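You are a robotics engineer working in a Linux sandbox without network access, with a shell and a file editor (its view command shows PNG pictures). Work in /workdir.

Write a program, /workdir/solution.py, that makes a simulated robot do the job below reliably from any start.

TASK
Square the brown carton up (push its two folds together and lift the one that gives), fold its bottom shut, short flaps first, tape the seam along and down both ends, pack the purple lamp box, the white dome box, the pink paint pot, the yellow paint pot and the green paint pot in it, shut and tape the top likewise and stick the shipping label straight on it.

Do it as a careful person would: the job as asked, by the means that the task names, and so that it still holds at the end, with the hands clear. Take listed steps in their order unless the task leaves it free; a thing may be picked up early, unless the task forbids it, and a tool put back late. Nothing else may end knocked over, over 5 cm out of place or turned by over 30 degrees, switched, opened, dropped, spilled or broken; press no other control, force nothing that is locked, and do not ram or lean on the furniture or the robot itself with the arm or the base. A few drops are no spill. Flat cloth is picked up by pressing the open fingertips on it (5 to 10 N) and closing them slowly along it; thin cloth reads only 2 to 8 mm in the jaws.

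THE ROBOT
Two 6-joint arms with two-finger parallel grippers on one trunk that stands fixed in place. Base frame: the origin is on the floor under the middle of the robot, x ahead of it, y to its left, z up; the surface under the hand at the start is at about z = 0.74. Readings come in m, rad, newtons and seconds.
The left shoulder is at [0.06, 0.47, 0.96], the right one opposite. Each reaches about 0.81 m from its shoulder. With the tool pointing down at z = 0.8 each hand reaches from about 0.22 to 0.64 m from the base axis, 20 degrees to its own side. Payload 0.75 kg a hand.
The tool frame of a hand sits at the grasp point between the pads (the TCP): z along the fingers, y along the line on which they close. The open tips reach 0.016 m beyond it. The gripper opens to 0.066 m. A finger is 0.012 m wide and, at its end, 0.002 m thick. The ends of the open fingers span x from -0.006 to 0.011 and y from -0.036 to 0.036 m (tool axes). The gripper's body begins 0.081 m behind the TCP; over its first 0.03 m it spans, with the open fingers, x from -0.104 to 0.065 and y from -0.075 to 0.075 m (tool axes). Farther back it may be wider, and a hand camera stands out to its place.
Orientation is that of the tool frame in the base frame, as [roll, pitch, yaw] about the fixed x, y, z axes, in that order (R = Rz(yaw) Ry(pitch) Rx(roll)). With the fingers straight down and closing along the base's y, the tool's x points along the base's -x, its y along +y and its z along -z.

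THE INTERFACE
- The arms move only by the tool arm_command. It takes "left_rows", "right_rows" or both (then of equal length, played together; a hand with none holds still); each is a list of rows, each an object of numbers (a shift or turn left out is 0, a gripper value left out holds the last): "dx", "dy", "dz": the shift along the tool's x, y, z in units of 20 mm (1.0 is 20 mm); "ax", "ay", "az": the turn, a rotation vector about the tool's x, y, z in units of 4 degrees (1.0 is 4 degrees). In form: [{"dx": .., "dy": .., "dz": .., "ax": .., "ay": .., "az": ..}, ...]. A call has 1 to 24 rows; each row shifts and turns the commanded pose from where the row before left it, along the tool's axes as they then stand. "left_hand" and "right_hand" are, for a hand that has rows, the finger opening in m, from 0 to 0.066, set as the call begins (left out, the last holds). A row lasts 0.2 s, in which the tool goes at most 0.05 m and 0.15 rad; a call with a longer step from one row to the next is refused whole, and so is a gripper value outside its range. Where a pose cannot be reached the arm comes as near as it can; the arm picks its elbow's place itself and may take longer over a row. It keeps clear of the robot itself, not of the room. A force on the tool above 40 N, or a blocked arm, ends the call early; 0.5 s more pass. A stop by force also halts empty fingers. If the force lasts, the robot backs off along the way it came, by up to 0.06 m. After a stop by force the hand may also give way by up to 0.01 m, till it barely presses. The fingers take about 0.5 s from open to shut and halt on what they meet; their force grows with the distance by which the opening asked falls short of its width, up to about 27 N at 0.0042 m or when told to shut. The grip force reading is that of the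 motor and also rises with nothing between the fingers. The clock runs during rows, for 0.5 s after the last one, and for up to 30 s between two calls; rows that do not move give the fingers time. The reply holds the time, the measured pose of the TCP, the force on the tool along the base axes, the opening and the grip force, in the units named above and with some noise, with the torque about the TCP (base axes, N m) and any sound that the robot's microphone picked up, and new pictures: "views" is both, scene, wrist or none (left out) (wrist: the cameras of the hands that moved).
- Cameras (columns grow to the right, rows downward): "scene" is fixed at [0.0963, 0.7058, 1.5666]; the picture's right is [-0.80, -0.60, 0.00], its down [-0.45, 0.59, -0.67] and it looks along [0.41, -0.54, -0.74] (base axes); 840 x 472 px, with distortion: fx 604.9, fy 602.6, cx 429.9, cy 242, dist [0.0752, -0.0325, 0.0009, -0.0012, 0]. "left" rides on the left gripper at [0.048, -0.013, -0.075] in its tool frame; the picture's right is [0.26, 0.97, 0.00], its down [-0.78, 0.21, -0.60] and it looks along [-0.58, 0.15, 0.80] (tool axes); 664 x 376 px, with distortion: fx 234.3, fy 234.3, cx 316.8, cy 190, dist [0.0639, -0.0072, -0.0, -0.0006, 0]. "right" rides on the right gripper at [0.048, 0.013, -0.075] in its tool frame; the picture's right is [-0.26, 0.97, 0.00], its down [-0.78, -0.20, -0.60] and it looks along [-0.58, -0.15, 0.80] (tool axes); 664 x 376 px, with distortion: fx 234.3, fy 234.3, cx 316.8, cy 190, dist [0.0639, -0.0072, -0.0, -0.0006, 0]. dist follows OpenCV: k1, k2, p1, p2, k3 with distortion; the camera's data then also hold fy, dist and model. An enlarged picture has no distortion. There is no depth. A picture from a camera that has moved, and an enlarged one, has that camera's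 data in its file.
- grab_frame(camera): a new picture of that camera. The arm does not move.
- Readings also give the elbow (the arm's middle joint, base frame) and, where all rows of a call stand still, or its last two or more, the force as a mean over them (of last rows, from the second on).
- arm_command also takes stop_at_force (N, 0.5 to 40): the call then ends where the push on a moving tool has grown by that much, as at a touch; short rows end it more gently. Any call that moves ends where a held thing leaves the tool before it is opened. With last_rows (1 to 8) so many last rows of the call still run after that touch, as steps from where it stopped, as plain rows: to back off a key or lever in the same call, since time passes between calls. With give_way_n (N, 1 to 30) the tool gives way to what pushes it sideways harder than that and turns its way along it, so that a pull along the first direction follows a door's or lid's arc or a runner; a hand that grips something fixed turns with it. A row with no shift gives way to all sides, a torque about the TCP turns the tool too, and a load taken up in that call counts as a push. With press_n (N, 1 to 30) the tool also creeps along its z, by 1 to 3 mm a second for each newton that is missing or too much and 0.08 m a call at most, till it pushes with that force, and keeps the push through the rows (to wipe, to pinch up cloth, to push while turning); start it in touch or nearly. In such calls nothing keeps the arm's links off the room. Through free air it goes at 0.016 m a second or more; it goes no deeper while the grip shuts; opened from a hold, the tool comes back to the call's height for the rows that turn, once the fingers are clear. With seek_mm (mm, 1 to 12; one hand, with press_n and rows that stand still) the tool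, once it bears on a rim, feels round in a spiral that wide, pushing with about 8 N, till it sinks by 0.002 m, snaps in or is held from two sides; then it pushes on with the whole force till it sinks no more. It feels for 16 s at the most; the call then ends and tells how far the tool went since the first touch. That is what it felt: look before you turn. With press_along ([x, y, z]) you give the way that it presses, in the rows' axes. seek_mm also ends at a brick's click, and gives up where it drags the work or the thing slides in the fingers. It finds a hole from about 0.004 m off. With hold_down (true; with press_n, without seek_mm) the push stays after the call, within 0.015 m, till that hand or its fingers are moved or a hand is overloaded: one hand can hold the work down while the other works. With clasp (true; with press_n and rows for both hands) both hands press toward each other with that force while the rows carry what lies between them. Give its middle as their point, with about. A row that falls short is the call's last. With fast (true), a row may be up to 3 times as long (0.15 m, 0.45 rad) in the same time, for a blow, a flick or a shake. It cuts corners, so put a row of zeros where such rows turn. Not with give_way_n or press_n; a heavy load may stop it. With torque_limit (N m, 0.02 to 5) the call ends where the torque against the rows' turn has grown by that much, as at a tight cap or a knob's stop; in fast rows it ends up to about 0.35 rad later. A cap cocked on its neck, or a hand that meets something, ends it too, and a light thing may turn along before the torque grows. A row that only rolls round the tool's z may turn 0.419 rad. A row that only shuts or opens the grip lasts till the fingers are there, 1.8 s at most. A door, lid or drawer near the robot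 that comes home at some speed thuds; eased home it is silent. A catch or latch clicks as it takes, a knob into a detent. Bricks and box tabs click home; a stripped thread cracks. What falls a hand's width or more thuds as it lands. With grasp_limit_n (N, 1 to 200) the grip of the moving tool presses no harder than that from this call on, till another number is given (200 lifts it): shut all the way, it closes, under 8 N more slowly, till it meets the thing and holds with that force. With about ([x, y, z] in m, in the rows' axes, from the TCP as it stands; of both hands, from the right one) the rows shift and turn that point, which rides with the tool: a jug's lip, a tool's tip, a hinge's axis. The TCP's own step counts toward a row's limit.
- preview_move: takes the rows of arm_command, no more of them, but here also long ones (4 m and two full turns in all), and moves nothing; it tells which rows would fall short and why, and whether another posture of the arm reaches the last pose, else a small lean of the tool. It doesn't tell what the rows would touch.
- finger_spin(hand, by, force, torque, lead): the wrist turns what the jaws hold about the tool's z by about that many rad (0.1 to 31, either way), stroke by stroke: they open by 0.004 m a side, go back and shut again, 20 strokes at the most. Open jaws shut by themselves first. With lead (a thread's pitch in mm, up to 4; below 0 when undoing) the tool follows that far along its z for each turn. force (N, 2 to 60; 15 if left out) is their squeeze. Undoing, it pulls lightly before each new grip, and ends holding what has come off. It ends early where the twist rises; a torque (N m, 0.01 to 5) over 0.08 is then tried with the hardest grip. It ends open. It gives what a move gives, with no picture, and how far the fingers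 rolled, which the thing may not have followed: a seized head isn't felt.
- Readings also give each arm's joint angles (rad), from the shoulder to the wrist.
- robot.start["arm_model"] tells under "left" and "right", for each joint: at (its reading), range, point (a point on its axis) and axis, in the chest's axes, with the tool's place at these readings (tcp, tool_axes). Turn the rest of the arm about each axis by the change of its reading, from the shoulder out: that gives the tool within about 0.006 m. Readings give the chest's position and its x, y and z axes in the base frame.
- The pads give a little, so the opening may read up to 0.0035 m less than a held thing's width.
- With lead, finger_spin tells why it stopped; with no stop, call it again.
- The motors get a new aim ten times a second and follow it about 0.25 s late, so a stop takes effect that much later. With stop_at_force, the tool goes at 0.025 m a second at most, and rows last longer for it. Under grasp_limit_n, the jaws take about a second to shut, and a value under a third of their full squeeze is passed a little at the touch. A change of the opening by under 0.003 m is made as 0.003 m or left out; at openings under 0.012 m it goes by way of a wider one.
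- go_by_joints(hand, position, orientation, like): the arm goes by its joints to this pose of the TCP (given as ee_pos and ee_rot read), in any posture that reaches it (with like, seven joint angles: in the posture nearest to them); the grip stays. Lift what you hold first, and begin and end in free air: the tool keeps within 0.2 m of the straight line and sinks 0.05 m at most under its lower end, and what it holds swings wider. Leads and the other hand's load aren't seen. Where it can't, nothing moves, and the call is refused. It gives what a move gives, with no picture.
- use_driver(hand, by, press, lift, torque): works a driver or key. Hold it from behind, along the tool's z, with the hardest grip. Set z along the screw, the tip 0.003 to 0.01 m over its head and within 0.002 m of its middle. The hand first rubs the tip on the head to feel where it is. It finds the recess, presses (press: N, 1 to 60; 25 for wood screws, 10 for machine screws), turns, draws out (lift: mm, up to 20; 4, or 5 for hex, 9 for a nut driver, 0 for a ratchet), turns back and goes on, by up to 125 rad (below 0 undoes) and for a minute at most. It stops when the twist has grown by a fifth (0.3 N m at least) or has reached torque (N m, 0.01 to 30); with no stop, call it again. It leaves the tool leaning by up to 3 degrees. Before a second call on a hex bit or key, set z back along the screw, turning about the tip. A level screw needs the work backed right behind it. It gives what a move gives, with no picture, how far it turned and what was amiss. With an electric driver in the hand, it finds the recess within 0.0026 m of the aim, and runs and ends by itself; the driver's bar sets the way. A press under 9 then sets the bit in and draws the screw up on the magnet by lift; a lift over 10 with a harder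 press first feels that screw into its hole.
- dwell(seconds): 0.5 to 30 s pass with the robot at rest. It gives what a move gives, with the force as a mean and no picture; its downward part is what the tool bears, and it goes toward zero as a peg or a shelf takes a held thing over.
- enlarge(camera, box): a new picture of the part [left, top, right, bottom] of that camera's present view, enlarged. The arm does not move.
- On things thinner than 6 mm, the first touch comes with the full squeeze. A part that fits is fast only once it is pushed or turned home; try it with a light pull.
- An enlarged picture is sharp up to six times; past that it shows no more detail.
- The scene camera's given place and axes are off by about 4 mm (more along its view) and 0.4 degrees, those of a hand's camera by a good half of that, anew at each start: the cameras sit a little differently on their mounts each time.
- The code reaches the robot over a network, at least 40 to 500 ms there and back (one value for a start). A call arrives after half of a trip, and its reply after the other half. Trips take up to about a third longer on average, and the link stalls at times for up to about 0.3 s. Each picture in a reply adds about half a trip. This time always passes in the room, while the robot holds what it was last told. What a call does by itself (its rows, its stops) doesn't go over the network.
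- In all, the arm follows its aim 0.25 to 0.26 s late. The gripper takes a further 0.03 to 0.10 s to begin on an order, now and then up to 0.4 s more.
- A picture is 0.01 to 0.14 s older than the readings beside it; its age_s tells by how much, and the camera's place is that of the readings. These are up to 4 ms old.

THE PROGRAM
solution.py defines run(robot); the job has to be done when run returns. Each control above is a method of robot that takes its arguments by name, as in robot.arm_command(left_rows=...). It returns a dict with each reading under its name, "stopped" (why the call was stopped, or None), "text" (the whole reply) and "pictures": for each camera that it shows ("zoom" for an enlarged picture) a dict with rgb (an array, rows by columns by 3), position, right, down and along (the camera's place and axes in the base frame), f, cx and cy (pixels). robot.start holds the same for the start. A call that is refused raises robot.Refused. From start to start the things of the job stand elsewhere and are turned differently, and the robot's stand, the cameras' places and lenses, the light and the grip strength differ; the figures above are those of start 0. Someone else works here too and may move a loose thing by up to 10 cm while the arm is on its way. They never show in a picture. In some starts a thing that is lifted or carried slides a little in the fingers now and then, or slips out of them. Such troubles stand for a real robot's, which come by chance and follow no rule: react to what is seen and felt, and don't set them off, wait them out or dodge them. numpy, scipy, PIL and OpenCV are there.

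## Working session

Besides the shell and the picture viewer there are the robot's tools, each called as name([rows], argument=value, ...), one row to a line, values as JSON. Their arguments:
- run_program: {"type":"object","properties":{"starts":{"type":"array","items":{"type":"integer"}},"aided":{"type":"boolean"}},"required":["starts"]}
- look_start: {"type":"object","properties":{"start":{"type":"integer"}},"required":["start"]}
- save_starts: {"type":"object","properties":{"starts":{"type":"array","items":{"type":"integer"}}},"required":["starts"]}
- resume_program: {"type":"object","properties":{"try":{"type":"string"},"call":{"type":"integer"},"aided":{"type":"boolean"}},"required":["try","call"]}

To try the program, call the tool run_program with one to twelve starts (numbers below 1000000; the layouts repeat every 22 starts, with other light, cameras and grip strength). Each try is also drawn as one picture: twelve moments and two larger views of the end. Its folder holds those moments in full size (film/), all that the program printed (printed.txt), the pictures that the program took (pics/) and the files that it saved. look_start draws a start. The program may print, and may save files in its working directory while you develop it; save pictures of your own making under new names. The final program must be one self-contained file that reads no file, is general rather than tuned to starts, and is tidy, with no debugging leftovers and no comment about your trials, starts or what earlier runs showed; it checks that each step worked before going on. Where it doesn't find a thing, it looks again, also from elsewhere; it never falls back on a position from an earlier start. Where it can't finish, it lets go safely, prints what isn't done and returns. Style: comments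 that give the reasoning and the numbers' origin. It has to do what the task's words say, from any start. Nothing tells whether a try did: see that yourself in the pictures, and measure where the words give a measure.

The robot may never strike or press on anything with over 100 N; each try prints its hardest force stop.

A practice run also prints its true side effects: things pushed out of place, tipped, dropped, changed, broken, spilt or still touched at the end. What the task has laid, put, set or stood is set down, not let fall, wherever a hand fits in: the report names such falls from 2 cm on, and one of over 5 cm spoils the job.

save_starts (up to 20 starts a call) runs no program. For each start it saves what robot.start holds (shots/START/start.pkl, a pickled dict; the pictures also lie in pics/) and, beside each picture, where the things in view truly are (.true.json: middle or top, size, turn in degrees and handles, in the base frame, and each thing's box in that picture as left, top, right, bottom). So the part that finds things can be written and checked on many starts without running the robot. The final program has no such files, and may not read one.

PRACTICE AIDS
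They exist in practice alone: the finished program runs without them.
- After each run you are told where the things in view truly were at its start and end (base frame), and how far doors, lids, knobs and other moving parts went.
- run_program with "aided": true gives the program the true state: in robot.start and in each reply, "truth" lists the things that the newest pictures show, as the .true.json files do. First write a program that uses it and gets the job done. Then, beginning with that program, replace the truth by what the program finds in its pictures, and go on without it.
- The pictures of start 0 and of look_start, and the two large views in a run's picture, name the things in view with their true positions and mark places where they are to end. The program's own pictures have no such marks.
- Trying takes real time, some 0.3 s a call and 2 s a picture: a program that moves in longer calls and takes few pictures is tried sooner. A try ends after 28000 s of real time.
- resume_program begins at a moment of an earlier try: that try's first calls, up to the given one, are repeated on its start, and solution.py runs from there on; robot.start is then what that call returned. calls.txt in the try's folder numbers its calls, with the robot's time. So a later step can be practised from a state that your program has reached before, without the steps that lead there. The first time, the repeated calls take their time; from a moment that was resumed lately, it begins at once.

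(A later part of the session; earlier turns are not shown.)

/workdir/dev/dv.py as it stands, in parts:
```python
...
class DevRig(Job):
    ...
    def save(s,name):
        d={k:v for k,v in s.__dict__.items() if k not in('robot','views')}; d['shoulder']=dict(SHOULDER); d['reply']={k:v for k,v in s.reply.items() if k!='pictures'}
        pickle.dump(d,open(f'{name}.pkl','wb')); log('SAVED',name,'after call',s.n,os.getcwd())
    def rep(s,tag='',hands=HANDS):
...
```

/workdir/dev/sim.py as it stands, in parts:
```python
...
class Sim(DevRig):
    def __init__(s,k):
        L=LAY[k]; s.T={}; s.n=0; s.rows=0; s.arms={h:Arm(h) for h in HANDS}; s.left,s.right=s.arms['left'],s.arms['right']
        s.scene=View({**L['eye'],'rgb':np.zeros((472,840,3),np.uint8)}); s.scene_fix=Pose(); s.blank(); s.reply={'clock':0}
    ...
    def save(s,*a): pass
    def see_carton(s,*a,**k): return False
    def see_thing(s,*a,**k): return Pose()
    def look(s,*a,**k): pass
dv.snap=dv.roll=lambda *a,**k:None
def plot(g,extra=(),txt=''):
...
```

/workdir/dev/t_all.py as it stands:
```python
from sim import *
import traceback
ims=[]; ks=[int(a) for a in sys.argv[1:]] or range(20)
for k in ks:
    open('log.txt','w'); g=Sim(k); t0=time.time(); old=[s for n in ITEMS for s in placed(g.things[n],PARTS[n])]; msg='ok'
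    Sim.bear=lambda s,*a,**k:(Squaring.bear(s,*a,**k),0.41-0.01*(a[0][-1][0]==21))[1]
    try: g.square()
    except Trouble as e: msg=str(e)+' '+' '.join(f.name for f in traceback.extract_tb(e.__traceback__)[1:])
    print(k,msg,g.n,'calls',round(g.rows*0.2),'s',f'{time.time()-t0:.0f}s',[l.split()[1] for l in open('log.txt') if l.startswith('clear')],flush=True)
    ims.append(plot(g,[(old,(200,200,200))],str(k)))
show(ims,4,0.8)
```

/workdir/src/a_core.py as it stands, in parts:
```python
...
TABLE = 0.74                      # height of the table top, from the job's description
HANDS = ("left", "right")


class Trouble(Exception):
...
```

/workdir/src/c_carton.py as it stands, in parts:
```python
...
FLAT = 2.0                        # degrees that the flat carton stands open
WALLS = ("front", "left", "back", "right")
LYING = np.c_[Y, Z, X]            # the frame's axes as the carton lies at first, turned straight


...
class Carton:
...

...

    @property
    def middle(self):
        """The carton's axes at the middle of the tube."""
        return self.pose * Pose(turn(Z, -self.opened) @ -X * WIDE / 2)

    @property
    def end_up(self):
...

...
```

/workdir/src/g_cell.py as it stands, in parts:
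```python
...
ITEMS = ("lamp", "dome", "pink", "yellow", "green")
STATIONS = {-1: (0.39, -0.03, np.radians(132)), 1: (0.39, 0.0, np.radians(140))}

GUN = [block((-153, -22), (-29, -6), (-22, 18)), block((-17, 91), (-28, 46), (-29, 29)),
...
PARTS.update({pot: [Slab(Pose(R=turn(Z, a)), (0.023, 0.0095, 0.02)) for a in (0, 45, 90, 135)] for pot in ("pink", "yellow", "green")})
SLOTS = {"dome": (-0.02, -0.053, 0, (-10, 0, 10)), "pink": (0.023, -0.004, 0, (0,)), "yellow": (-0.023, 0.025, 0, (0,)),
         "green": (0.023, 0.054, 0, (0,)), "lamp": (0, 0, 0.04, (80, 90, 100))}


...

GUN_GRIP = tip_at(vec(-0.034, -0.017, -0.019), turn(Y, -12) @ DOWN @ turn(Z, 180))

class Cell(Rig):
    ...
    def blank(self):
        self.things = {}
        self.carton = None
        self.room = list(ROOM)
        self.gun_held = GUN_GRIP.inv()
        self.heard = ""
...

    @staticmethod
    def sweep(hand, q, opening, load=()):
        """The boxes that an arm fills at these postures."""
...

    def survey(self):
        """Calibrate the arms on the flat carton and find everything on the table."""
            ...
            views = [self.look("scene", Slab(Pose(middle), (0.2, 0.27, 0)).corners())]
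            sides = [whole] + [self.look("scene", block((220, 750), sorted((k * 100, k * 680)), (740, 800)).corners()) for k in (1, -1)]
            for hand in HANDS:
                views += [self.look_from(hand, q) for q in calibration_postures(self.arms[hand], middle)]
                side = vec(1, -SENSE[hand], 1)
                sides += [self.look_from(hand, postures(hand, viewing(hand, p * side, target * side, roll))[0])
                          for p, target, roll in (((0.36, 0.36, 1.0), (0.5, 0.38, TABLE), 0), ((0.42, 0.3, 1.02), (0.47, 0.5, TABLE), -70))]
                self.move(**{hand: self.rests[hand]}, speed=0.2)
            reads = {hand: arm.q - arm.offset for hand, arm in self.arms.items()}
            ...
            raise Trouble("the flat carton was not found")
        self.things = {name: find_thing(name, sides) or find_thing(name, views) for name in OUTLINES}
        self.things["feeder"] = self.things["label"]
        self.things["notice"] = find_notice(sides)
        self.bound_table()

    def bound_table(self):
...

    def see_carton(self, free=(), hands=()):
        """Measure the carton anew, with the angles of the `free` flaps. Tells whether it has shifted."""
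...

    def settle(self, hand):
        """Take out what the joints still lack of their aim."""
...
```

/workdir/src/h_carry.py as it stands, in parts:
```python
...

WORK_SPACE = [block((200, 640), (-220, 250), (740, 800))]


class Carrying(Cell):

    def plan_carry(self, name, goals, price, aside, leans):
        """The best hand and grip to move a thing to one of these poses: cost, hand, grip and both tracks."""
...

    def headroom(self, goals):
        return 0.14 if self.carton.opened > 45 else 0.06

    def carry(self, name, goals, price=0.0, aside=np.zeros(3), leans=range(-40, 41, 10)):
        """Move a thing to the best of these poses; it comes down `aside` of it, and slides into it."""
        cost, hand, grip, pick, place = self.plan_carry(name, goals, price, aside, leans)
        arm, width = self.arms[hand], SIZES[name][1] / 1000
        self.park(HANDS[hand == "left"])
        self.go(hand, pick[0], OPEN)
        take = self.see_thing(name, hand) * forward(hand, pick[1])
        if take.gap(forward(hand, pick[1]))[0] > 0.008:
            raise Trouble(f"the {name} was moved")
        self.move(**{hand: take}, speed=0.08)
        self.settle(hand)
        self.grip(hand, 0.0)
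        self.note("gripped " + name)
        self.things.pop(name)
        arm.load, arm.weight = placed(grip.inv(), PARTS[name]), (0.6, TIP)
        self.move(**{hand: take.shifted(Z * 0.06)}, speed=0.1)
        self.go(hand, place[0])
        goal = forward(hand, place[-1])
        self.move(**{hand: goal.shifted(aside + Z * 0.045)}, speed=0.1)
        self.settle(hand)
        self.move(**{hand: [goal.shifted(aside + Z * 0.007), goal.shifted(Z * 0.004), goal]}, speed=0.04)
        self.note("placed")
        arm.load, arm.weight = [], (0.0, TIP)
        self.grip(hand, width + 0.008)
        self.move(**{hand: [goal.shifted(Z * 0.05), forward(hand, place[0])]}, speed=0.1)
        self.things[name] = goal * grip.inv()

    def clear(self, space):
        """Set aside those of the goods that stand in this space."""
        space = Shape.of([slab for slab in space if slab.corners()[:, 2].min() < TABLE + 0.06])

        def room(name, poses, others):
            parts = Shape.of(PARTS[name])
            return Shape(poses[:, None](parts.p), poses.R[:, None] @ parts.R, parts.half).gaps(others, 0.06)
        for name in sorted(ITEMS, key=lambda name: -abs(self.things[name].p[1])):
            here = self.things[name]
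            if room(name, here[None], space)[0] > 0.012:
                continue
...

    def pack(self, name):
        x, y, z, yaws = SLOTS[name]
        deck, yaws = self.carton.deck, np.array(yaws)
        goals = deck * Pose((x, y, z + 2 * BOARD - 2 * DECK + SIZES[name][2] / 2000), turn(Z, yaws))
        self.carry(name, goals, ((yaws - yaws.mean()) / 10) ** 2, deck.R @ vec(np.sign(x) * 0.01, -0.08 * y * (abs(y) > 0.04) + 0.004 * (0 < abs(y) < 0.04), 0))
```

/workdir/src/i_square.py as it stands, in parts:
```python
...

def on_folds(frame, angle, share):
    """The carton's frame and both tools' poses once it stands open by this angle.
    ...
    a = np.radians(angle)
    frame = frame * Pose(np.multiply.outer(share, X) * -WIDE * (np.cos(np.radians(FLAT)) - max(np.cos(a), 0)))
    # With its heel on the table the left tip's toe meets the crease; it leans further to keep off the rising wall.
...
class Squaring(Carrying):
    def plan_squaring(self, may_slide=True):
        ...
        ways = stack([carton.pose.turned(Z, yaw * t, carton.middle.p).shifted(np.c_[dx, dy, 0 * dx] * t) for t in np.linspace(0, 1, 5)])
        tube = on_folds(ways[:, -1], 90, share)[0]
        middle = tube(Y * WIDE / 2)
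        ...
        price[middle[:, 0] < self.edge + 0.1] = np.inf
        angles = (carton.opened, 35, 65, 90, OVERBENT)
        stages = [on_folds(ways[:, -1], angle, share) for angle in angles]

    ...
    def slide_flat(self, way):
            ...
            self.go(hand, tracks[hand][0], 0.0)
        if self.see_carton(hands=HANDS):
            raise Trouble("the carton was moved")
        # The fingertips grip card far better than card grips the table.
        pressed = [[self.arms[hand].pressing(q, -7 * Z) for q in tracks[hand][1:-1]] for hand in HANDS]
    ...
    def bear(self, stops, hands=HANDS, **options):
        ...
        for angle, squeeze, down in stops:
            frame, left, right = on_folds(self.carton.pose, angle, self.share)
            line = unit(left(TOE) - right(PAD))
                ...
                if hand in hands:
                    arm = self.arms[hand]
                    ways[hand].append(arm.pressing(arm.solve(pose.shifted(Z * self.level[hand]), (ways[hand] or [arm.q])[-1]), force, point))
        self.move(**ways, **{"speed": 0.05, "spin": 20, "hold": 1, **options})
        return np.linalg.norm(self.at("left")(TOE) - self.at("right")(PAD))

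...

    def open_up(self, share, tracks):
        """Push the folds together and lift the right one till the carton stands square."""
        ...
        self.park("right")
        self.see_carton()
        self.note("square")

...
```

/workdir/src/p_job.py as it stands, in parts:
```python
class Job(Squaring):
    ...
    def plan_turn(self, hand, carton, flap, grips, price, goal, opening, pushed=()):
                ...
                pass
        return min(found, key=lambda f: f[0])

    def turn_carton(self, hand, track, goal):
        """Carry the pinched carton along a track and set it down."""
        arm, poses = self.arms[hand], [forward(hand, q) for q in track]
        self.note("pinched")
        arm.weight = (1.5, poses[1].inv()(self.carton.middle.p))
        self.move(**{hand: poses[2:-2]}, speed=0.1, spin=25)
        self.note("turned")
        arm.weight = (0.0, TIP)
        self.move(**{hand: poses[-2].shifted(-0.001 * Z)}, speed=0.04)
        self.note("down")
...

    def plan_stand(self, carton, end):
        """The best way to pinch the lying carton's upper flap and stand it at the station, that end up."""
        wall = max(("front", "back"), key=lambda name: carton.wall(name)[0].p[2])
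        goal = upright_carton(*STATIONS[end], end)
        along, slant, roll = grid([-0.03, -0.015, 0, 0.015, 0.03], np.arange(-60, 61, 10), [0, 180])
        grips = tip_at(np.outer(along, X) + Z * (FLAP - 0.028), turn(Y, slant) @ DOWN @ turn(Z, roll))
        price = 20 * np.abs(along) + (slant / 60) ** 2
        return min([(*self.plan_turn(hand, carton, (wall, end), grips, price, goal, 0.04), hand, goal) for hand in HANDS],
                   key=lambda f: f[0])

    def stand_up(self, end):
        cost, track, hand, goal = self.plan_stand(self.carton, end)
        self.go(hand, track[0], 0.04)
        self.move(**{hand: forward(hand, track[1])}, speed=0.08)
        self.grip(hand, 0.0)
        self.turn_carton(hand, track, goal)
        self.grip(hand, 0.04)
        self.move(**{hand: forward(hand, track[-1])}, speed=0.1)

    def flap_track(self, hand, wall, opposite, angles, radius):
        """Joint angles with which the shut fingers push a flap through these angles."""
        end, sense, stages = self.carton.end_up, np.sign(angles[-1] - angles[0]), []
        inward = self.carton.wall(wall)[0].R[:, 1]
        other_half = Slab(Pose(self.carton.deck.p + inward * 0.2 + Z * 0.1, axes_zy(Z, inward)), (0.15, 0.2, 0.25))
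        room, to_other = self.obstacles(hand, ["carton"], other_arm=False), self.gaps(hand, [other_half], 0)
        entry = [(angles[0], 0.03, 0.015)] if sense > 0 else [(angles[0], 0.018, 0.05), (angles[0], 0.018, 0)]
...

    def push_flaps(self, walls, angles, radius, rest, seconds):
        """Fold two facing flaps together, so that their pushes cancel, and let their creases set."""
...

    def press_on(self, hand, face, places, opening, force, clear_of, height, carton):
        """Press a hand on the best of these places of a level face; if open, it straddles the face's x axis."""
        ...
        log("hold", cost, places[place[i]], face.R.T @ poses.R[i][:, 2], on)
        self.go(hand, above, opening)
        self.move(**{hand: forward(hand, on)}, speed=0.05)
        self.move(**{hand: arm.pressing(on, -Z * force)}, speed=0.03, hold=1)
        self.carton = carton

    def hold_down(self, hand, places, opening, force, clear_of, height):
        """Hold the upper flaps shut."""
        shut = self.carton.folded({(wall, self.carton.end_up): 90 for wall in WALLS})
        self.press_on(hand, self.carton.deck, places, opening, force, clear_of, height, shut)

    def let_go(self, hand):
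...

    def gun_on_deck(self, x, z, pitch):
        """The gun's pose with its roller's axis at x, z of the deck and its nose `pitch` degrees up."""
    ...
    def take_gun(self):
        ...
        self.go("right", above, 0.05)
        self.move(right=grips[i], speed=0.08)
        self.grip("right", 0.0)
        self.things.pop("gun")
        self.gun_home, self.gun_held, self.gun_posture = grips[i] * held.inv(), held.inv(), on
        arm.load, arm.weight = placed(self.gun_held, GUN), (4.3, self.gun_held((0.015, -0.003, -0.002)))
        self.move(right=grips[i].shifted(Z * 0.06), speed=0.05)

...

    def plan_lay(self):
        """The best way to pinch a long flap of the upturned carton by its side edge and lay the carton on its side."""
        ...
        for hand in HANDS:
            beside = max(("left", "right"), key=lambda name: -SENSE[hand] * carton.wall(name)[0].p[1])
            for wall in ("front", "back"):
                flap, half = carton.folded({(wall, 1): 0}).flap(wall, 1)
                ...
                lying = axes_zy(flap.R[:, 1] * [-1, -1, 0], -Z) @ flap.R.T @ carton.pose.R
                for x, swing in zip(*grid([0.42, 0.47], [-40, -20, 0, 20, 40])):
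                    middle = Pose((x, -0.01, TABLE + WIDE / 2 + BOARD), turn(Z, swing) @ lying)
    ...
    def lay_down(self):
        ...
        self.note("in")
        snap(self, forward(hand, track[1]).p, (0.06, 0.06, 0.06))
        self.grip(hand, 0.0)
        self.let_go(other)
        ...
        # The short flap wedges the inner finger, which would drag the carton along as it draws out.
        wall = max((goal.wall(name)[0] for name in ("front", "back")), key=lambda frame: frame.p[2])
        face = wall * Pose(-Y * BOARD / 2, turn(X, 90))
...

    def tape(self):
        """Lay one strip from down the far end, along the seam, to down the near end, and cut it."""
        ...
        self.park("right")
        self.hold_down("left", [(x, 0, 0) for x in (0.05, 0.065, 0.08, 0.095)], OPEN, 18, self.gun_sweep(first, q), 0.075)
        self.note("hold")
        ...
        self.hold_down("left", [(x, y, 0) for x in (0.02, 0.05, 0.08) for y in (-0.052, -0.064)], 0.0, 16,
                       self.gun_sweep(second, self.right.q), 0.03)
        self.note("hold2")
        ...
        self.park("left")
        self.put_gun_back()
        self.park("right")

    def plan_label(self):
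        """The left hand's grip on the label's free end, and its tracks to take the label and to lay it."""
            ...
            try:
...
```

```bash
cd /workdir && mkdir -p bak/1100 && cp src/*.py dev/dv.py dev/sim.py bak/1100/ && python3 - <<'EOF'
import re
p='src/g_cell.py'; s=open(p).read()
s=s.replace('''SLOTS = {"dome": (-0.02, -0.053, 0, (-10, 0, 10)), "pink": (0.023, -0.004, 0, (0,)), "yellow": (-0.023, 0.025, 0, (0,)),
         "green": (0.023, 0.054, 0, (0,)), "lamp": (0, 0, 0.04, (80, 90, 100))}
''','')
s=s.replace('''STATIONS = {-1: (0.39, -0.03, np.radians(132)), 1: (0.39, 0.0, np.radians(140))}
''','')
s=s.replace('''        self.things = {}
        self.carton = None
''','''        self.things = {}
        self.packed = []
        self.carton = None
''')
s=s.replace('''        arm = self.arms[hand]
        widest = max(self.opening(hand), opening or 0)
''','''        arm = self.arms[hand]
        arm.trim = np.zeros(6)
        widest = max(self.opening(hand), opening or 0)
''')
s=s.replace('''            sides = [whole] + [self.look("scene", block((220, 750), sorted((k * 100, k * 680)), (740, 800)).corners()) for k in (1, -1)]
''','''            sides = [whole] + self.table_views()
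''')
s=s.replace('''                side = vec(1, -SENSE[hand], 1)
                sides += [self.look_from(hand, postures(hand, viewing(hand, p * side, target * side, roll))[0])
                          for p, target, roll in (((0.36, 0.36, 1.0), (0.5, 0.38, TABLE), 0), ((0.42, 0.3, 1.02), (0.47, 0.5, TABLE), -70))]
''','''                sides += [self.look_from(hand, q) for q in lookouts(hand)]
''')
s=s.replace('''GUN_GRIP = tip_at''','''def lookouts(hand):
    """Postures from which a hand's camera sees its side of the table."""
    side = vec(1, -SENSE[hand], 1)
    return [postures(hand, viewing(hand, p * side, target * side, roll))[0]
            for p, target, roll in (((0.36, 0.36, 1.0), (0.5, 0.38, TABLE), 0), ((0.42, 0.3, 1.02), (0.47, 0.5, TABLE), -70))]


GUN_GRIP = tip_at''')
s=s.replace('''    def survey(self):''','''    def table_views(self):
        return [self.look("scene", block((220, 750), sorted((k * -40, k * 680)), (740, 800)).corners()) for k in (1, -1)]

    def survey(self):''')
s=s.replace('''        self.things = {name: find_thing(name, sides) or find_thing(name, views) for name in OUTLINES}
        self.things["feeder"] = self.things["label"]
        self.things["notice"] = find_notice(sides)
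        self.bound_table()
''','''        self.things = {"notice": notice for notice in [find_notice(sides)] if notice}
        for name in OUTLINES:
            self.things[name] = find_thing(name, sides) or find_thing(name, views) or self.search(name)
        self.things["feeder"], self.gun_home = self.things["label"], self.things["gun"]
        self.bound_table()
''')
a=s.index('    def see_carton(self'); b=s.index('    def settle(self')
s=s[:a]+'''    def see_carton(self):
        """Measure the carton anew, with the angles of its long upper flaps once it stands."""
        free = [(wall, self.carton.end_up) for wall in LONG_WALLS] if self.carton.stands else []
        views = [self.look("scene", Slab(Pose(self.carton.middle.p), (0.26, 0.32, 0.14)).corners())]
        carton, misfit = fit_carton(self.carton, [self.silhouette(view) for view in views], free)
        self.saw(views, carton, misfit, free)
        if misfit > 0.05:
            raise Trouble("the carton is not as it should be")
        self.carton = carton

    def confirm_carton(self):
        """Make sure, just before touching it, that the carton is still where the hands were sent."""
        expected = self.carton
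        self.see_carton()
        distance, angle = expected.middle.gap(self.carton.middle)
        if distance > 0.008 or angle > 3:
            raise Trouble("the carton was moved")
        self.carton = expected

    def search(self, name, last=None):
        """Look for a thing from everywhere."""
        for hand in HANDS:
            self.park(hand)
        found = find_thing(name, self.table_views(), last)
        for hand in HANDS[::-1] if last and last.p[1] < 0 else HANDS:
            for q in lookouts(hand):
                if not found:
                    self.go(hand, q)
                    found = find_thing(name, [self.look(hand)], last)
            self.park(hand)
        if not found:
            raise Trouble(f"the {name} was not found")
        return found

    def see_thing(self, name, hand):
        """Measure a thing anew with the camera of the hand that is about to take it. Returns its shift."""
        last = self.things[name]
        seen = find_thing(name, [self.look(hand)], last)
        self.saw_thing(name, seen)
        self.things[name] = seen or self.search(name, last)
        distance, angle = last.gap(self.things[name])
        if not seen or distance > 0.01 or angle > 8:
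            raise Trouble(f"the {name} was moved")
        return seen * last.inv()

    def look_round(self):
        """With the hands out of the way, see where the carton and the loose things are by now."""
        for hand in HANDS:
            self.park(hand)
        self.see_carton()
        views = self.table_views()
        for name in OUTLINES:
            if name in self.things and name not in self.packed:
                last = self.things[name]
                seen = find_thing(name, views, last)
                self.saw_round(name, seen)
                if seen and last.gap(seen)[0] > 0.012:
                    self.things[name] = seen
        self.things["feeder"] = self.things.get("label", self.things["feeder"])

'''+s[b:]
open(p,'w').write(s)

p='src/c_carton.py'; s=open(p).read()
s=s.replace('''WALLS = ("front", "left", "back", "right")
''','''WALLS = ("front", "left", "back", "right")
LONG_WALLS, SHORT_WALLS = WALLS[::2], WALLS[1::2]
''')
s=s.replace('''    @property
    def end_up(self):''','''    @property
    def stands(self):
        return abs(self.pose.R[2, 2]) > 0.7

    @property
    def end_up(self):''')
open(p,'w').write(s)

p='src/i_square.py'; s=open(p).read()
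s=s.replace('def on_folds(frame, angle, share):','def on_folds(carton, angle, share):')
s=s.replace('''    frame = frame * Pose(np.multiply.outer(share, X) * -WIDE * (np.cos(np.radians(FLAT)) - max(np.cos(a), 0)))''','''    frame = carton.pose * Pose(np.multiply.outer(share, X) * WIDE * (max(np.cos(a), 0) - max(np.cos(np.radians(carton.opened)), 0)))''')
s=s.replace("tube = on_folds(ways[:, -1], 90, share)[0]","slid = Carton(ways[:, -1], carton.opened)\n        tube = on_folds(slid, 90, share)[0]")
s=s.replace("angles = (carton.opened, 35, 65, 90, OVERBENT)","angles = np.maximum((0, 35, 65, 90, OVERBENT), carton.opened)")
s=s.replace("stages = [on_folds(ways[:, -1], angle, share) for angle in angles]","stages = [on_folds(slid, angle, share) for angle in angles]")
s=s.replace('''        if self.see_carton(hands=HANDS):
            raise Trouble("the carton was moved")
''','''        self.confirm_carton()
''')
s=s.replace("        self.see_carton(hands=HANDS)\n","        self.see_carton()\n")
s=s.replace("on_folds(self.carton.pose, angle, self.share)","on_folds(self.carton, angle, self.share)")
a=s.index('    def open_up(self')
s=s[:a]+'''    def break_open(self, tracks):
        """Push the folds together and lift the right one till it gives."""
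        start = self.carton.opened
        for above, force in ((0, 24), (0.001, 27), (-0.001, 27), (0.002, 28), (-0.002, 28), (0, 30)):
            self.meet_folds(tracks, above)
            flat = self.bear([(start, 15, 0)])
            self.bear([(start, force, 0), (8, force, 0)], speed=0.025, hold=2)
            self.note("lifted")
            # If it gave, its folds have come 6.6 mm nearer at 21 degrees; if not, it has only tilted.
            nearer = flat - self.bear([(14, force - 4, 0), (21, 15, 0)], speed=0.04)
            log("nearer", nearer)
            self.note("21")
            if nearer > 0.0035:
                return
            self.bear([(14, 12, 0), (start, 10, 0), (start, -12, 0)])
        raise Trouble("the carton does not open")

    def open_up(self, share, tracks):
        """Raise the carton to square and beyond, and hold it there till its creases have set."""
        self.share, self.level, start = share, dict.fromkeys(HANDS, 0.0), self.carton.opened
        for hand, opening in zip(HANDS, (0.0, OPEN)):
            self.go(hand, tracks[hand][0], opening)
        self.confirm_carton()
        if start < 15:
            self.break_open(tracks)
        else:
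            self.bear([(start, -12, 0)])
        self.bear([(a, np.interp(a, (21, 65), (14, 7)), np.interp(a, (65, 90), (0, 12))) for a in np.linspace(max(start, 28), 90, 10)])
        self.carton = Carton(on_folds(self.carton, 90, share)[0], 90.0)
        self.note("90")
        # Pressed down along its wall, the carton stays put with the right hand alone.
        self.bear([(90, 3, 15)], ["right"])
        self.move(left=self.at("left") * Pose(-Z * 0.07), speed=0.08)
        self.park("left")
        self.bear([(a, 3.5, np.interp(a, (90, 100, 120), (15, 11, 5))) for a in np.linspace(95, OVERBENT + 1, 9)], ["right"])
        self.note("135")
        self.call("dwell", seconds=18)
        # The tip leaves the fold while that still presses on it, or it would drag it too far back.
        self.bear([(128, 0, 4), (118, 0, 2), (108, 0, 0)], ["right"])
        self.note("108")
        self.move(right=self.at("right").shifted(Z * 0.04 - 0.03 * self.carton.pose.R[:, 0]), speed=0.05)
        self.park("right")

    def square(self):
        way, share, tracks = self.plan_squaring(may_slide=self.carton.opened < 15)
        sliding = max(way[0].gap(way[-1])) > 1e-6
        sweep = [slab for k in range(len(way.p)) for slab in Carton(way[k]).slabs()]
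        sweep += Carton(on_folds(Carton(way[-1], self.carton.opened), OVERBENT, share)[0], OVERBENT).slabs() + WORK_SPACE
        for hand, opening in zip(HANDS, (0, OPEN)):
            sweep += self.sweep(hand, np.r_[tracks[hand], self.plan_slide(way)[hand]] if sliding else tracks[hand], opening)
        self.clear(sweep)
        self.save("cleared")
        if sliding:
            self.slide_flat(way)
            way, share, tracks = self.plan_squaring(may_slide=False)
        self.save("flat")
        self.open_up(share, tracks)
        self.see_carton()
        if self.carton.opened < 86:
            raise Trouble("the carton sprang back too far")
'''
open(p,'w').write(s)

p='src/h_carry.py'; s=open(p).read()
a=s.index('    def headroom(self'); b=s.index('    def clear(self')
s=s[:a]+'''    def headroom(self, goals):
        return 0.14 if self.carton.stands else 0.06

    def holds(self, hand, name, width):
        """Make sure that a thing of this width is in the jaws. The pads give by up to 3.5 mm."""
        if not -0.006 < self.opening(hand) - width < 0.004:
            raise Trouble(f"the {name} is not in the {hand} hand as it should be")

    def carry(self, name, goals, price=0.0, aside=np.zeros(3), leans=range(-40, 41, 10)):
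        """Move a thing to the best of these poses; it comes down `aside` of it, and slides into it."""
        cost, hand, grip, pick, place = self.plan_carry(name, goals, price, aside, leans)
        arm, width = self.arms[hand], SIZES[name][1] / 1000
        self.park(OTHER[hand])
        self.go(hand, pick[0], OPEN)
        take = self.see_thing(name, hand) * forward(hand, pick[1])
        self.move(**{hand: take}, speed=0.08)
        self.settle(hand)
        self.grip(hand, 0.0)
        self.held(hand, name, "gripped")
        self.holds(hand, name, width)
        last = self.things.pop(name)
        arm.load, arm.weight = placed(grip.inv(), PARTS[name]), (0.6, TIP)
        try:
            self.move(**{hand: take.shifted(Z * 0.06)}, speed=0.1)
            self.held(hand, name, "lifted")
            self.holds(hand, name, width)
            self.go(hand, place[0])
            self.held(hand, name, "over")
            self.holds(hand, name, width)
            goal = forward(hand, place[-1])
            self.move(**{hand: goal.shifted(aside + Z * 0.045)}, speed=0.1)
            self.settle(hand)
            self.move(**{hand: [goal.shifted(aside + Z * 0.007), goal.shifted(Z * 0.004), goal]}, speed=0.04)
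            self.held(hand, name, "placed")
            self.holds(hand, name, width)
            last = goal * grip.inv()
        finally:
            self.things[name] = last
            arm.load, arm.weight = [], (0.0, TIP)
        self.grip(hand, width + 0.008)
        self.move(**{hand: [goal.shifted(Z * 0.05), forward(hand, place[0])]}, speed=0.1)
        return hand

'''+s[b:]
s=s.replace("for name in sorted(ITEMS, key=lambda name: -abs(self.things[name].p[1])):","for name in sorted(set(ITEMS) - set(self.packed), key=lambda name: -abs(self.things[name].p[1])):")
a=s.index('    def pack(self')
s=s[:a]+'''    def pack(self, name):
        (x, y), way_down, yaws = SLOTS[name]
        deck, yaws = self.carton.deck, np.array(yaws)
        goals = deck * Pose((x / 1000, y / 1000, 2 * BOARD - 2 * DECK + SIZES[name][2] / 2000), turn(Z, yaws))
        hand = self.carry(name, goals, ((yaws - yaws.mean()) / 10) ** 2, deck.R @ vec(*np.subtract(way_down, (x, y)), 0) / 1000)
        seen = find_thing(name, [self.look(hand)], self.things[name])
        self.saw_thing(name, seen)
        self.things[name] = seen or self.things[name]
        self.packed.append(name)
'''
s=s.replace('''WORK_SPACE = [block((200, 640), (-220, 250), (740, 800))]
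''','''WORK_SPACE = [block((200, 640), (-220, 250), (740, 800))]
# For each of the goods its place on the carton's floor and where it comes down (mm, along and across
# the seam), and its turns. The short flaps swing in to 54 mm from the middle while they are creased.
SLOTS = {"lamp": ((-39, -29), (-32, -18), (90,)), "dome": ((24, -56), (30, -46), (0,)), "pink": ((22, -4), (30, 8), (0,)),
         "yellow": ((27, 45), (30, 53), (0,)), "green": ((-27, 57), (-38, 54), (0,))}
''')
open(p,'w').write(s)
p='src/a_core.py'; s=open(p).read()
s=s.replace('''HANDS = ("left", "right")
''','''HANDS = ("left", "right")
OTHER = {"left": "right", "right": "left"}
''')
open(p,'w').write(s)
EOF
python3 - <<'EOF'
s=open('/workdir/src/p_job.py').read()
def cut(a,b): return s[s.index(a):s.index(b)] if b else s[s.index(a):]
press=cut('    def press_on(self','    def gun_on_deck')
turning=cut('    @staticmethod\n    def turning_way','    def plan_stand')
open('/workdir/src/j_turn.py','w').write('''

# ------------------------------------------------------- turning the carton

class Turning(Squaring):

    def station(self, end):
        """The carton as it stands to be worked on, that end up: slantwise, which keeps both wrists off their stops."""
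        y, yaw = (-0.03, 132) if end < 0 else (0.0, 140)
        return upright_carton(max(0.39, self.edge + 0.1), y, np.radians(yaw), end)

'''+press+turning+'''    def plan_stand(self, carton, end):
        """The best way to pinch the lying carton's upper flap and stand it at the station, that end up."""
        wall, goal = max(LONG_WALLS, key=lambda name: carton.wall(name)[0].p[2]), self.station(end)
        along, slant, roll = grid([-0.03, -0.015, 0, 0.015, 0.03], np.arange(-60, 61, 10), [0, 180])
        grips = tip_at(np.outer(along, X) + Z * (FLAP - 0.028), turn(Y, slant) @ DOWN @ turn(Z, roll))
        price = 20 * np.abs(along) + (slant / 60) ** 2
        return min([(*self.plan_turn(hand, carton, (wall, end), grips, price, goal, 0.04), hand, goal) for hand in HANDS],
                   key=lambda f: f[0])

    def stand_up(self, end):
        if self.carton.stands and self.carton.end_up == end:
            return
        cost, track, hand, goal = self.plan_stand(self.carton, end)
        log("stand", hand, cost)
        if track is None:
            raise Trouble("there is no room to stand the carton up")
        self.go(hand, track[0], 0.04)
        self.confirm_carton()
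        self.move(**{hand: forward(hand, track[1])}, speed=0.08)
        self.grip(hand, 0.0)
        self.turn_carton(hand, track, goal)
        self.grip(hand, 0.04)
        self.move(**{hand: forward(hand, track[-1])}, speed=0.1)

'''+cut('    def plan_lay(self','    def tape(self').rstrip()+'\n')
open('/workdir/src/k_flaps.py','w').write('''

# ---------------------------------------------------------------- the flaps

class Folding(Turning):

'''+cut('    def flap_track(self','    def press_on(self').rstrip()+'\n')
open('/workdir/src/l_tape.py','w').write('''

# ------------------------------------------------------------------- taping

class Taping(Folding):

'''+cut('    def gun_on_deck','    def plan_lay(self')+cut('    def tape(self','    def plan_label').rstrip()+'\n')
open('/workdir/src/m_label.py','w').write('''

# ---------------------------------------------------------------- the label

class Labelling(Taping):

'''+cut('    def plan_label',None).rstrip()+'\n')
EOF
echo ok
```

```text
ok
```

```bash
cd /workdir && python3 - <<'EOF'
p='src/j_turn.py'; s=open(p).read()
s=s.replace("def press_on(self, hand, face, places, opening, force, clear_of, height, carton):","def press_on(self, hand, face, places, opening, force, clear_of, height, carton, loose=False):")
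s=s.replace('''        self.go(hand, above, opening)
        self.move(**{hand: forward(hand, on)}, speed=0.05)
        self.move(**{hand: arm.pressing(on, -Z * force)}, speed=0.03, hold=1)
        self.carton = carton
''','''        self.go(hand, above, opening)
        if loose:
            self.confirm_carton()
        self.move(**{hand: forward(hand, on)}, speed=0.05)
        self.move(**{hand: arm.pressing(on, -Z * force)}, speed=0.03, hold=1)
        self.carton = carton
        log("pressed", hand, np.round((self.at(hand).p - forward(hand, on).p) * 1000, 1))
        if abs(self.at(hand).p[2] - forward(hand, on).p[2]) > 0.015:
            raise Trouble(f"the {hand} hand did not come to rest on the carton")
''')
s=s.replace('''    def hold_down(self, hand, places, opening, force, clear_of, height):''','''    def hold_down(self, hand, places, opening, force, clear_of, height, loose=True):''')
s=s.replace("clear_of, height, shut)","clear_of, height, shut, loose)")
s=s.replace('''        self.note("turned")
''','''        self.note("turned")
        log("pinch", self.opening(hand))
''')
s=s.replace('''        return min(found, key=lambda f: f[0])

    def lay_down(self):
        cost, track, hand, goal = self.plan_lay()
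        other = HANDS[hand == "left"]
''','''        if not found:
            raise Trouble("there is no room to lay the carton down")
        return min(found, key=lambda f: f[0])

    def lay_down(self):
        if not self.carton.stands:
            return
        cost, track, hand, goal = self.plan_lay()
        log("lay down", hand, cost)
        other = OTHER[hand]
''')
s=s.replace('''        snap(self, forward(hand, track[1]).p, (0.06, 0.06, 0.06))
''','')
s=s.replace('max(("left", "right"), key','max(SHORT_WALLS, key').replace('for wall in ("front", "back"):','for wall in LONG_WALLS:').replace('for name in ("front", "back"))','for name in LONG_WALLS)')
s=s.replace("grid([0.42, 0.47], [-40, -20, 0, 20, 40])","grid(carton.middle.p[0] + vec(0.03, 0.08), [-40, -20, 0, 20, 40])")
open(p,'w').write(s)

p='src/k_flaps.py'; s=open(p).read()
a=s.index('    def push_flaps(self')
s=s[:a]+'''    def push_flaps(self, walls, angles, radius, rest, force):
        """Fold two facing flaps together, so that their pushes cancel, and let their creases set."""
        end, sense = self.carton.end_up, np.sign(angles[-1] - angles[0])
        walls = dict(zip(HANDS, sorted(walls, key=lambda name: -self.carton.wall(name)[0].p[1])))
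        tracks = {hand: self.flap_track(hand, walls[hand], walls[OTHER[hand]], angles, radius) for hand in HANDS}
        for hand in HANDS:
            self.go(hand, tracks[hand][0], 0.0)
        self.confirm_carton()
        poses = {hand: [forward(hand, q) for q in track] for hand, track in tracks.items()}
        self.move(poses["left"][1:], poses["right"][1:], speed=0.06, spin=25)
        # The creases hold the soft arms back, so these lean on harder till the tips are there.
        pushes = {hand: sense * self.carton.folded({(wall, end): angles[-1]}).flap(wall, end)[0].R[:, 1] for hand, wall in walls.items()}
        forces = dict.fromkeys(HANDS, 0.0)
        for _ in range(4):
            lags = {hand: (poses[hand][-1](TIP) - self.at(hand)(TIP)) @ pushes[hand] for hand in HANDS}
            log("lags", np.round([lag * 1000 for lag in lags.values()], 1), np.round(list(forces.values()), 1))
            if max(lags.values()) < 0.002 or max(forces.values()) >= force:
                break
            forces = {hand: np.clip(forces[hand] + lags[hand] * 1000, 0, force) for hand in HANDS}
            self.move(*(self.arms[hand].pressing(tracks[hand][-1], forces[hand] * pushes[hand]) for hand in HANDS), speed=0.03, hold=1)
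        self.note("pushed")
        self.call("dwell", seconds=15)
        # The hands go back the same way until the flaps have left them, and then up.
        back = [i - len(angles) for i, angle in enumerate(angles) if sense * (angle - rest) > -30][::-1][1:]
        self.move(*([poses[hand][i] for i in back] + [poses[hand][back[-1]].shifted(Z * 0.04)] for hand in HANDS), speed=0.06, spin=25)
        self.carton = self.carton.folded({(wall, end): rest for wall in walls.values()})
        if max(lags.values()) > 0.015:
            raise Trouble("a flap does not give")

    def long_flaps(self):
        return [self.carton.flaps[wall, self.carton.end_up] for wall in LONG_WALLS]

    def splay(self):
        """Bend the long flaps outward, since a hand does not fit between them."""
        if max(self.long_flaps()) > -30:
            self.push_flaps(LONG_WALLS, (0, -20, -40, -60, -78), 0.062, -44, 0)

    def fold_short_flaps(self):
        self.push_flaps(SHORT_WALLS, (-5, 20, 45, 70, 90, 110, 125, 140, 150), 0.05, 90, 14)

    def fold_long_flaps(self):
        splayed = min(self.long_flaps())
        self.push_flaps(LONG_WALLS, (*np.arange(splayed - 5, -14, 15), -5, 20, 45, 70, 97), 0.06, 53, 0)
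'''
open(p,'w').write(s)

p='src/l_tape.py'; s=open(p).read()
s=s.replace('''        self.move(right=grips[i], speed=0.08)
        self.grip("right", 0.0)
        self.things.pop("gun")
        self.gun_home, self.gun_held, self.gun_posture = grips[i] * held.inv(), held.inv(), on
''','''        take = self.see_thing("gun", "right") * grips[i]
        self.move(right=take, speed=0.08)
        self.grip("right", 0.0)
        self.held("right", "gun", "gripped")
        self.holds("right", "gun", 0.023)
        self.things.pop("gun")
        self.gun_home, self.gun_held, self.gun_posture = take * held.inv(), held.inv(), on
''')
s=s.replace("        self.move(right=grips[i].shifted(Z * 0.06), speed=0.05)","        self.move(right=take.shifted(Z * 0.06), speed=0.05)")
s=s.replace("self.gun_sweep(second, self.right.q), 0.03)","self.gun_sweep(second, self.right.q), 0.03, loose=False)")
s=s.replace('''        self.park("right")
        self.hold_down("left"''','''        self.hold_down("left"''')
s=s.replace('''        self.put_gun_back()
        self.park("right")
''','''        self.put_gun_back()
''')
open(p,'w').write(s)

p='src/m_label.py'; s=open(p).read()
s=s.replace('''        return min(found, key=lambda f: f[0])[1:]''','''        if not found:
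            raise Trouble("the label cannot be reached")
        return min(found, key=lambda f: f[0])[1:]

    def label(self):
        grip, pick, put, lay = self.plan_label()
        deck, goal = self.carton.deck, lay * grip.inv()
        self.go("left", pick[0], 0.03)
        shift = self.see_thing("label", "left")
        ready, take = (shift * forward("left", q) for q in pick[:2])
        for pose in (ready, take):
            self.move(left=pose, speed=0.05)
            self.settle("left")
        self.grip("left", 0.0)
        self.held("left", "label", "gripped")
        inward = self.things.pop("label").R[:, 1]
        self.move(left=take.shifted(0.02 * Z - 0.01 * inward), speed=0.03)
        self.move(left=take.shifted(0.09 * Z - 0.03 * inward), speed=0.05)
        self.held("left", "label", "lifted")
        self.left.load = [block((-38, 38), (-40, 57), (-60, 0), grip.inv())]
        self.go("left", put[0])
        self.left.load = []
        self.look("left")
        self.held("left", "label", "over")
        self.save("over")
        # It hangs down by about 45 degrees: its far end touches first, and the rest is swung down about that end.
        arc = [lay.shifted(deck.R @ vec(0.097 * (np.cos(a) - 1), 0, 0.097 * np.sin(a) - 0.009 * a)) for a in np.radians([55, 46, 35, 25, 15, 7, 0])]
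        self.move(left=arc[0], speed=0.06)
        self.settle("left")
        self.move(left=arc[1:], speed=0.04)
        self.held("left", "label", "laid")
        x, y, _ = deck.inv()(goal.p)
        self.press_on("right", deck, [(x - 0.035, y, 0)], 0.0, 8, self.sweep("left", self.left.q, 0.02), 0.03, self.carton)
        self.grip("left", 0.012)
        self.move(left=lay.shifted(deck.R @ vec(0.04, 0, 0.004)), speed=0.03)
        self.move(left=lay.shifted(deck.R @ vec(0.06, 0, 0.055)), speed=0.06)
        self.park("left")
        for along in (0, 0.038):
            self.let_go("right")
            self.press_on("right", deck, [(x + along, y, 0)], 0.0, 8, [], 0.025, self.carton)
        self.let_go("right")
        self.park("right")
        self.held("left", "label", "stuck")
        expected = deck * Pose((x, y, 0.001), turn(Z, 90))
        seen = find_thing("label", [self.look("scene", Slab(deck, (0.14, 0.11, 0.01)).corners())], expected)
        log("label", seen and (np.round(deck.inv()(seen.p) * 1000), seen.gap(expected)))''')
s=s.replace("0 * x + 0.004]","0 * x + 0.009]")
open(p,'w').write(s)

open('src/p_job.py','w').write('''

# ------------------------------------------------------------------ the job

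class Job(Labelling):

    def withdraw(self):
        """Let go of everything safely and bring the hands clear."""
        for hand in HANDS:
            arm = self.arms[hand]
            if np.abs(arm.q - self.rests[hand]).max() < 0.2 or arm.load:
                continue
            here, arm.weight = self.at(hand), (0.0, TIP)
            self.grip(hand, min(self.opening(hand) + 0.012, OPEN))
            outward = [unit(Z * up - here.R[:, 2] * (1 - up)) for up in (0, 0.3, 0.6, 1)]
            gaps = self.gaps(hand, self.obstacles(hand), arm.width)
            try:
                track = best_track(arm, stack([here.shifted(np.array(outward) * way) for way in (0.02, 0.06)]),
                                   lambda q, k: 4 - 100 * gaps(q), near=50 * arm.q)[1]
                self.move(**{hand: forward(hand, track[-1])}, speed=0.06)
            except Trouble:
                pass
        if self.right.load:
            self.move(right=self.at("right").shifted(Z * 0.05), speed=0.05)
            self.park("left")
            self.put_gun_back()

    def attempt(self, step, *arguments):
        """Do a step from a fresh look at the table; if it goes wrong, let go and begin it again."""
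        for tries_left in (2, 1, 0):
            try:
                self.look_round()
                self.save(f"{step.__name__}{''.join(map(str, arguments))}_{self.carton.end_up * self.carton.stands}_{2 - tries_left}")
                if step != self.square:
                    self.clear(WORK_SPACE)
                return step(*arguments)
            except Trouble as trouble:
                print(f"Trouble: {trouble}.")
                self.trouble(trouble)
                self.withdraw()
                if not tries_left:
                    raise

    def steps(self):
        shutting = [(self.fold_short_flaps,), (self.fold_long_flaps,), (self.tape,)]
        return [(self.square,), (self.stand_up, -1), *shutting, (self.lay_down,), (self.stand_up, 1), (self.splay,),
                *[(self.pack, name) for name in ITEMS], *shutting, (self.label,)]
''')

p='dev/dv.py'; s=open(p).read()
s+='''
def _sawr(g,name,seen):
    t=truth_of(g,name) if g.T else None; b=getattr(g,'bias',np.zeros(3)); last=g.things[name]
    if not seen or last.gap(seen)[0]>0.006 or (t and np.linalg.norm((t.p-last.p+b)[:2])>0.007):
        log('   ROUND',name,g.n,'moved',seen and np.round((seen.p-last.p)*1000),'true',t and np.round((t.p+b-last.p)*1000))
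def _held(g,hand,name,tag):
    t=g.T.get(NAMES.get(name,'red tape gun')); b=getattr(g,'bias',np.zeros(3))
    if t: log(f"   HELD {name} {tag} n={g.n}/{t.get('n')} w={g.opening(hand)} in tool={np.round(g.at(hand).inv()(t['centre']+b)*1000)} tilt={t.get('tilt')} yaw={t['yaw']}"+(f" deck={np.round(g.carton.deck.inv()(t['centre']+b)*1000)}" if tag in('placed','laid','stuck') else ''))
def _trouble(g,e):
    import traceback
    log('TROUBLE',g.n,e,' '.join(f'{f.name}:{f.lineno}' for f in traceback.extract_tb(e.__traceback__)[1:])); g.note('trouble')
    if getattr(g,'halt',False): raise RuntimeError(str(e))
DevRig.saw_round=_sawr; DevRig.held=_held; DevRig.trouble=_trouble
def work(g,first=0,last=99):
    for k,st in list(enumerate(g.steps()))[first:last]:
        g.k=k; t0=time.process_time(); log(f'=== {k} {st[0].__name__}',*st[1:],'n',g.n,'clock',g.reply['clock']); g.attempt(*st)
    g.look_round(); g.save('end'); log('DONE',g.reply['clock'],'cpu',time.process_time())
'''
s=s.replace("        pickle.dump(d,open(f'{name}.pkl','wb')); log('SAVED',name,'after call',s.n,os.getcwd())","        pickle.dump(d,open(f'c{s.n}.pkl','wb')); log('SAVED',name,'after call',s.n)")
s=s.replace("if k not in('robot','views')}","if k not in('robot','views','track')}")
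open(p,'w').write(s)
p='dev/sim.py'; s=open(p).read()
s=s.replace('''    def see_carton(s,*a,**k): return False
''','''    def see_carton(s,*a,**k): pass
    def held(s,*a): pass
    def holds(s,*a): pass
    def look_round(s): [s.park(h) for h in HANDS]
    def bear(s,*a,**k): return (Squaring.bear(s,*a,**k),0.41-0.01*(a[0][-1][0]==21))[1]
    def play(s,tracks,*a,**k):
        for h,t in tracks.items(): s.trail+=[(getattr(s,'k',0),h,q,s.arms[h].width,s.arms[h].load) for q in t[::2]]
        return Rig.play(s,tracks,*a,**k)
    def at(s,hand): return forward(hand,getattr(s,'rest_on',{}).get(hand,s.joints(hand)))
''')
s=s.replace("s.rows=0;","s.rows=0; s.trail=[]; s.halt=True;")
s=s.replace("dv.snap=dv.roll=lambda *a,**k:None","dv.snap=dv.roll=dv.find_thing=lambda *a,**k:None\nArm.pressing=lambda s,q,*a:q")
open(p,'w').write(s)
open('dev/t_all.py','w').write('''from sim import *
import traceback
os.makedirs(f'/tmp/dry/{os.getpid()}',exist_ok=True); os.chdir(f'/tmp/dry/{os.getpid()}')
ks=[int(a) for a in sys.argv[1:]] or range(20)
for k in ks:
    open('log.txt','w'); g=Sim(k); t0=time.time(); msg='ok'
    try: work(g)
    except (RuntimeError,Trouble) as e: msg=f'step {g.k} '+[l for l in open('log.txt') if l.startswith('TROUBLE')][-1].strip()
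    L=open('log.txt').read(); open(f'/tmp/dry/log{k}.txt','w').write(L); L=L.splitlines()
    pickle.dump((g.trail,g.edge),open(f'/tmp/dry/trail{k}.pkl','wb'))
    print(k,msg,g.n,'calls',round(g.rows*0.2),'s',f'{time.time()-t0:.0f}s',[l.split()[1] for l in L if l.startswith('clear')],
      'stand',[l.split()[1][0]+l.split()[2][:4] for l in L if l.startswith('stand')],'lay',[l.split()[2][0]+l.split()[3][:4] for l in L if l.startswith('lay down')],
      'flap',[round(float(l.split()[3])) for l in L if l.startswith('flap')],'hold',[round(float(l.split()[1])) for l in L if l.startswith('hold')],flush=True)
''')
EOF
sed -i 's/        self.things\["feeder"\], self.gun_home = self.things\["label"\], self.things\["gun"\]/        self.things["feeder"] = self.things["label"]/' src/g_cell.py
cd dev && (OMP_NUM_THREADS=1 timeout 560 python3 t_all.py 11 10 > /tmp/a.txt 2>&1 & OMP_NUM_THREADS=1 timeout 560 python3 t_all.py 17 9 > /tmp/b.txt 2>&1; wait; cat /tmp/a.txt /tmp/b.txt)
```

```text
Trouble: neither hand can move the green.
17 step 12 TROUBLE 191 neither hand can move the green pack:109 carry:50 plan_carry:37 191 calls 384 s 62s ['lamp'] stand ['l2.00', 'l0.32'] lay ['l2.27'] flap [8, 7, 1, 1, 1, 2] hold [1, 1, 0, 1]
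Trouble: neither hand can move the green.
9 step 12 TROUBLE 209 neither hand can move the green pack:109 carry:50 plan_carry:37 209 calls 411 s 66s ['lamp', 'pink'] stand ['l6.40', 'l0.64'] lay ['l2.73'] flap [8, 7, 1, 1, 1, 2] hold [1, 1, 0, 0]
```

```bash
cd /workdir/dev; cat /tmp/a.txt; for d in $(ls -dt /tmp/dry/[0-9]* | head -2); do echo $d; grep -v '^  \|^lay ' $d/log.txt | cut -c1-150 | tail -4; done; grep carry /tmp/dry/log17.txt | tail -22
```

```text
/tmp/dry/9956
=== 4 tape n 58 clock 0
hold 0.5358983848622452 (0.05, 0, 0) [-0.5   -0.    -0.866] [ 1.0388  0.3689  1.5328 -0.1502  0.7306  0.2869]
pressed left [0. 0. 0.]
gun -12 1.662299603355864 [ 0.2634  0.6123  1.7393 -0.1097  0.5923 -2.7583]
/tmp/dry/9955
=== 10 pack pink n 186 clock 0
=== 11 pack yellow n 196 clock 0
=== 12 pack green n 207 clock 0
TROUBLE 209 neither hand can move the green pack:109 carry:50 plan_carry:37
  carry lamp right -20 0.0 0.23
  carry lamp right 0 0.0 0.22
  carry lamp right 20 0.0 0.23
  carry lamp right -20 0.0 7.37
  carry lamp right -10 0.0 7.99
  carry dome right -40 0.0 1.67
  carry dome right -30 0.0 1.35
  carry dome right -20 0.0 1.8
  carry pink left -10 0.0 3.28
  carry pink left 0 0.0 2.88
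  carry yellow left -40 0.0 2.02
  carry yellow left -30 0.0 0.81
  carry yellow left -20 0.0 1.01
  carry yellow left 10 0.0 5.11
TROUBLE 191 neither hand can move the green pack:109 carry:50 plan_carry:37
```

```bash
cd /workdir/dev && sed -i '1a import faulthandler; faulthandler.dump_traceback_later(int(os.environ.get("TO",500)),exit=True)' t_all.py && TO=45 OMP_NUM_THREADS=1 python3 t_all.py 11
```

```text
Timeout (0:00:45)!
Thread 0x00007fc0c0b1e780 (most recent call first):
  File "/workdir/src/c_carton.py", line 55 in wall
  File "/workdir/src/c_carton.py", line 88 in slabs
  File "/workdir/src/j_turn.py", line 71 in plan_turn
  File "/workdir/src/j_turn.py", line 134 in plan_lay
  File "/workdir/src/j_turn.py", line 145 in lay_down
  File "/workdir/src/p_job.py", line 36 in attempt
  File "/workdir/dev/dv.py", line 188 in work
  File "/workdir/dev/t_all.py", line 8 in <module>
```

```bash
cd /workdir/dev && ls -la --time-style=+%T /tmp/dry/9956 /tmp/dry/9955 /tmp/dry/log*.txt; (TO=120 OMP_NUM_THREADS=1 python3 t_all.py 11 & TO=120 OMP_NUM_THREADS=1 python3 t_all.py 10; wait) 2>&1 | cut -c1-250
```

```text
-rw-r--r-- 1 agent agent   229 10:52:12 /tmp/dry/log.txt
-rw-r--r-- 1 agent agent 10152 11:05:02 /tmp/dry/log17.txt
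-rw-r--r-- 1 agent agent  7456 11:06:08 /tmp/dry/log9.txt

/tmp/dry/9955:
total 16
drwxr-xr-x 2 agent agent 4096 11:04:00 .
drwxr-xr-x 5 agent agent 4096 11:06:25 ..
-rw-r--r-- 1 agent agent 7456 11:06:08 log.txt

/tmp/dry/9956:
total 12
drwxr-xr-x 2 agent agent 4096 11:04:00 .
drwxr-xr-x 5 agent agent 4096 11:06:25 ..
-rw-r--r-- 1 agent agent 1805 11:04:19 log.txt
Trouble: neither hand can move the green.
10 step 12 TROUBLE 188 neither hand can move the green pack:109 carry:50 plan_carry:37 188 calls 384 s 56s [] stand ['l1.92', 'l0.29'] lay ['l2.18'] flap [8, 8, 1, 0, 2, 3] hold [1, 1, 0, 0]
```

```bash
cd /workdir/dev && free -m; cat /sys/fs/cgroup/memory.max /sys/fs/cgroup/memory.events 2>/dev/null; TO=200 OMP_NUM_THREADS=1 python3 -c "
import resource,sys,atexit
atexit.register(lambda: print('peak MB',resource.getrusage(resource.RUSAGE_SELF).ru_maxrss//1024))
sys.argv=['t_all.py','11']; exec(open('t_all.py').read())" | cut -c1-250; echo rc $?
```

```text
               total        used        free      shared  buff/cache   available
Mem:            3984         315        3702          13         181        3668
Swap:              0           0           0
Trouble: neither hand can move the green.
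11 step 12 TROUBLE 192 neither hand can move the green pack:109 carry:50 plan_carry:37 192 calls 381 s 63s ['pink'] stand ['l1.19', 'l0.32'] lay ['l2.27'] flap [8, 7, 1, 1, 1, 2] hold [1, 1, 0, 1]
peak MB 2614
rc 0
```

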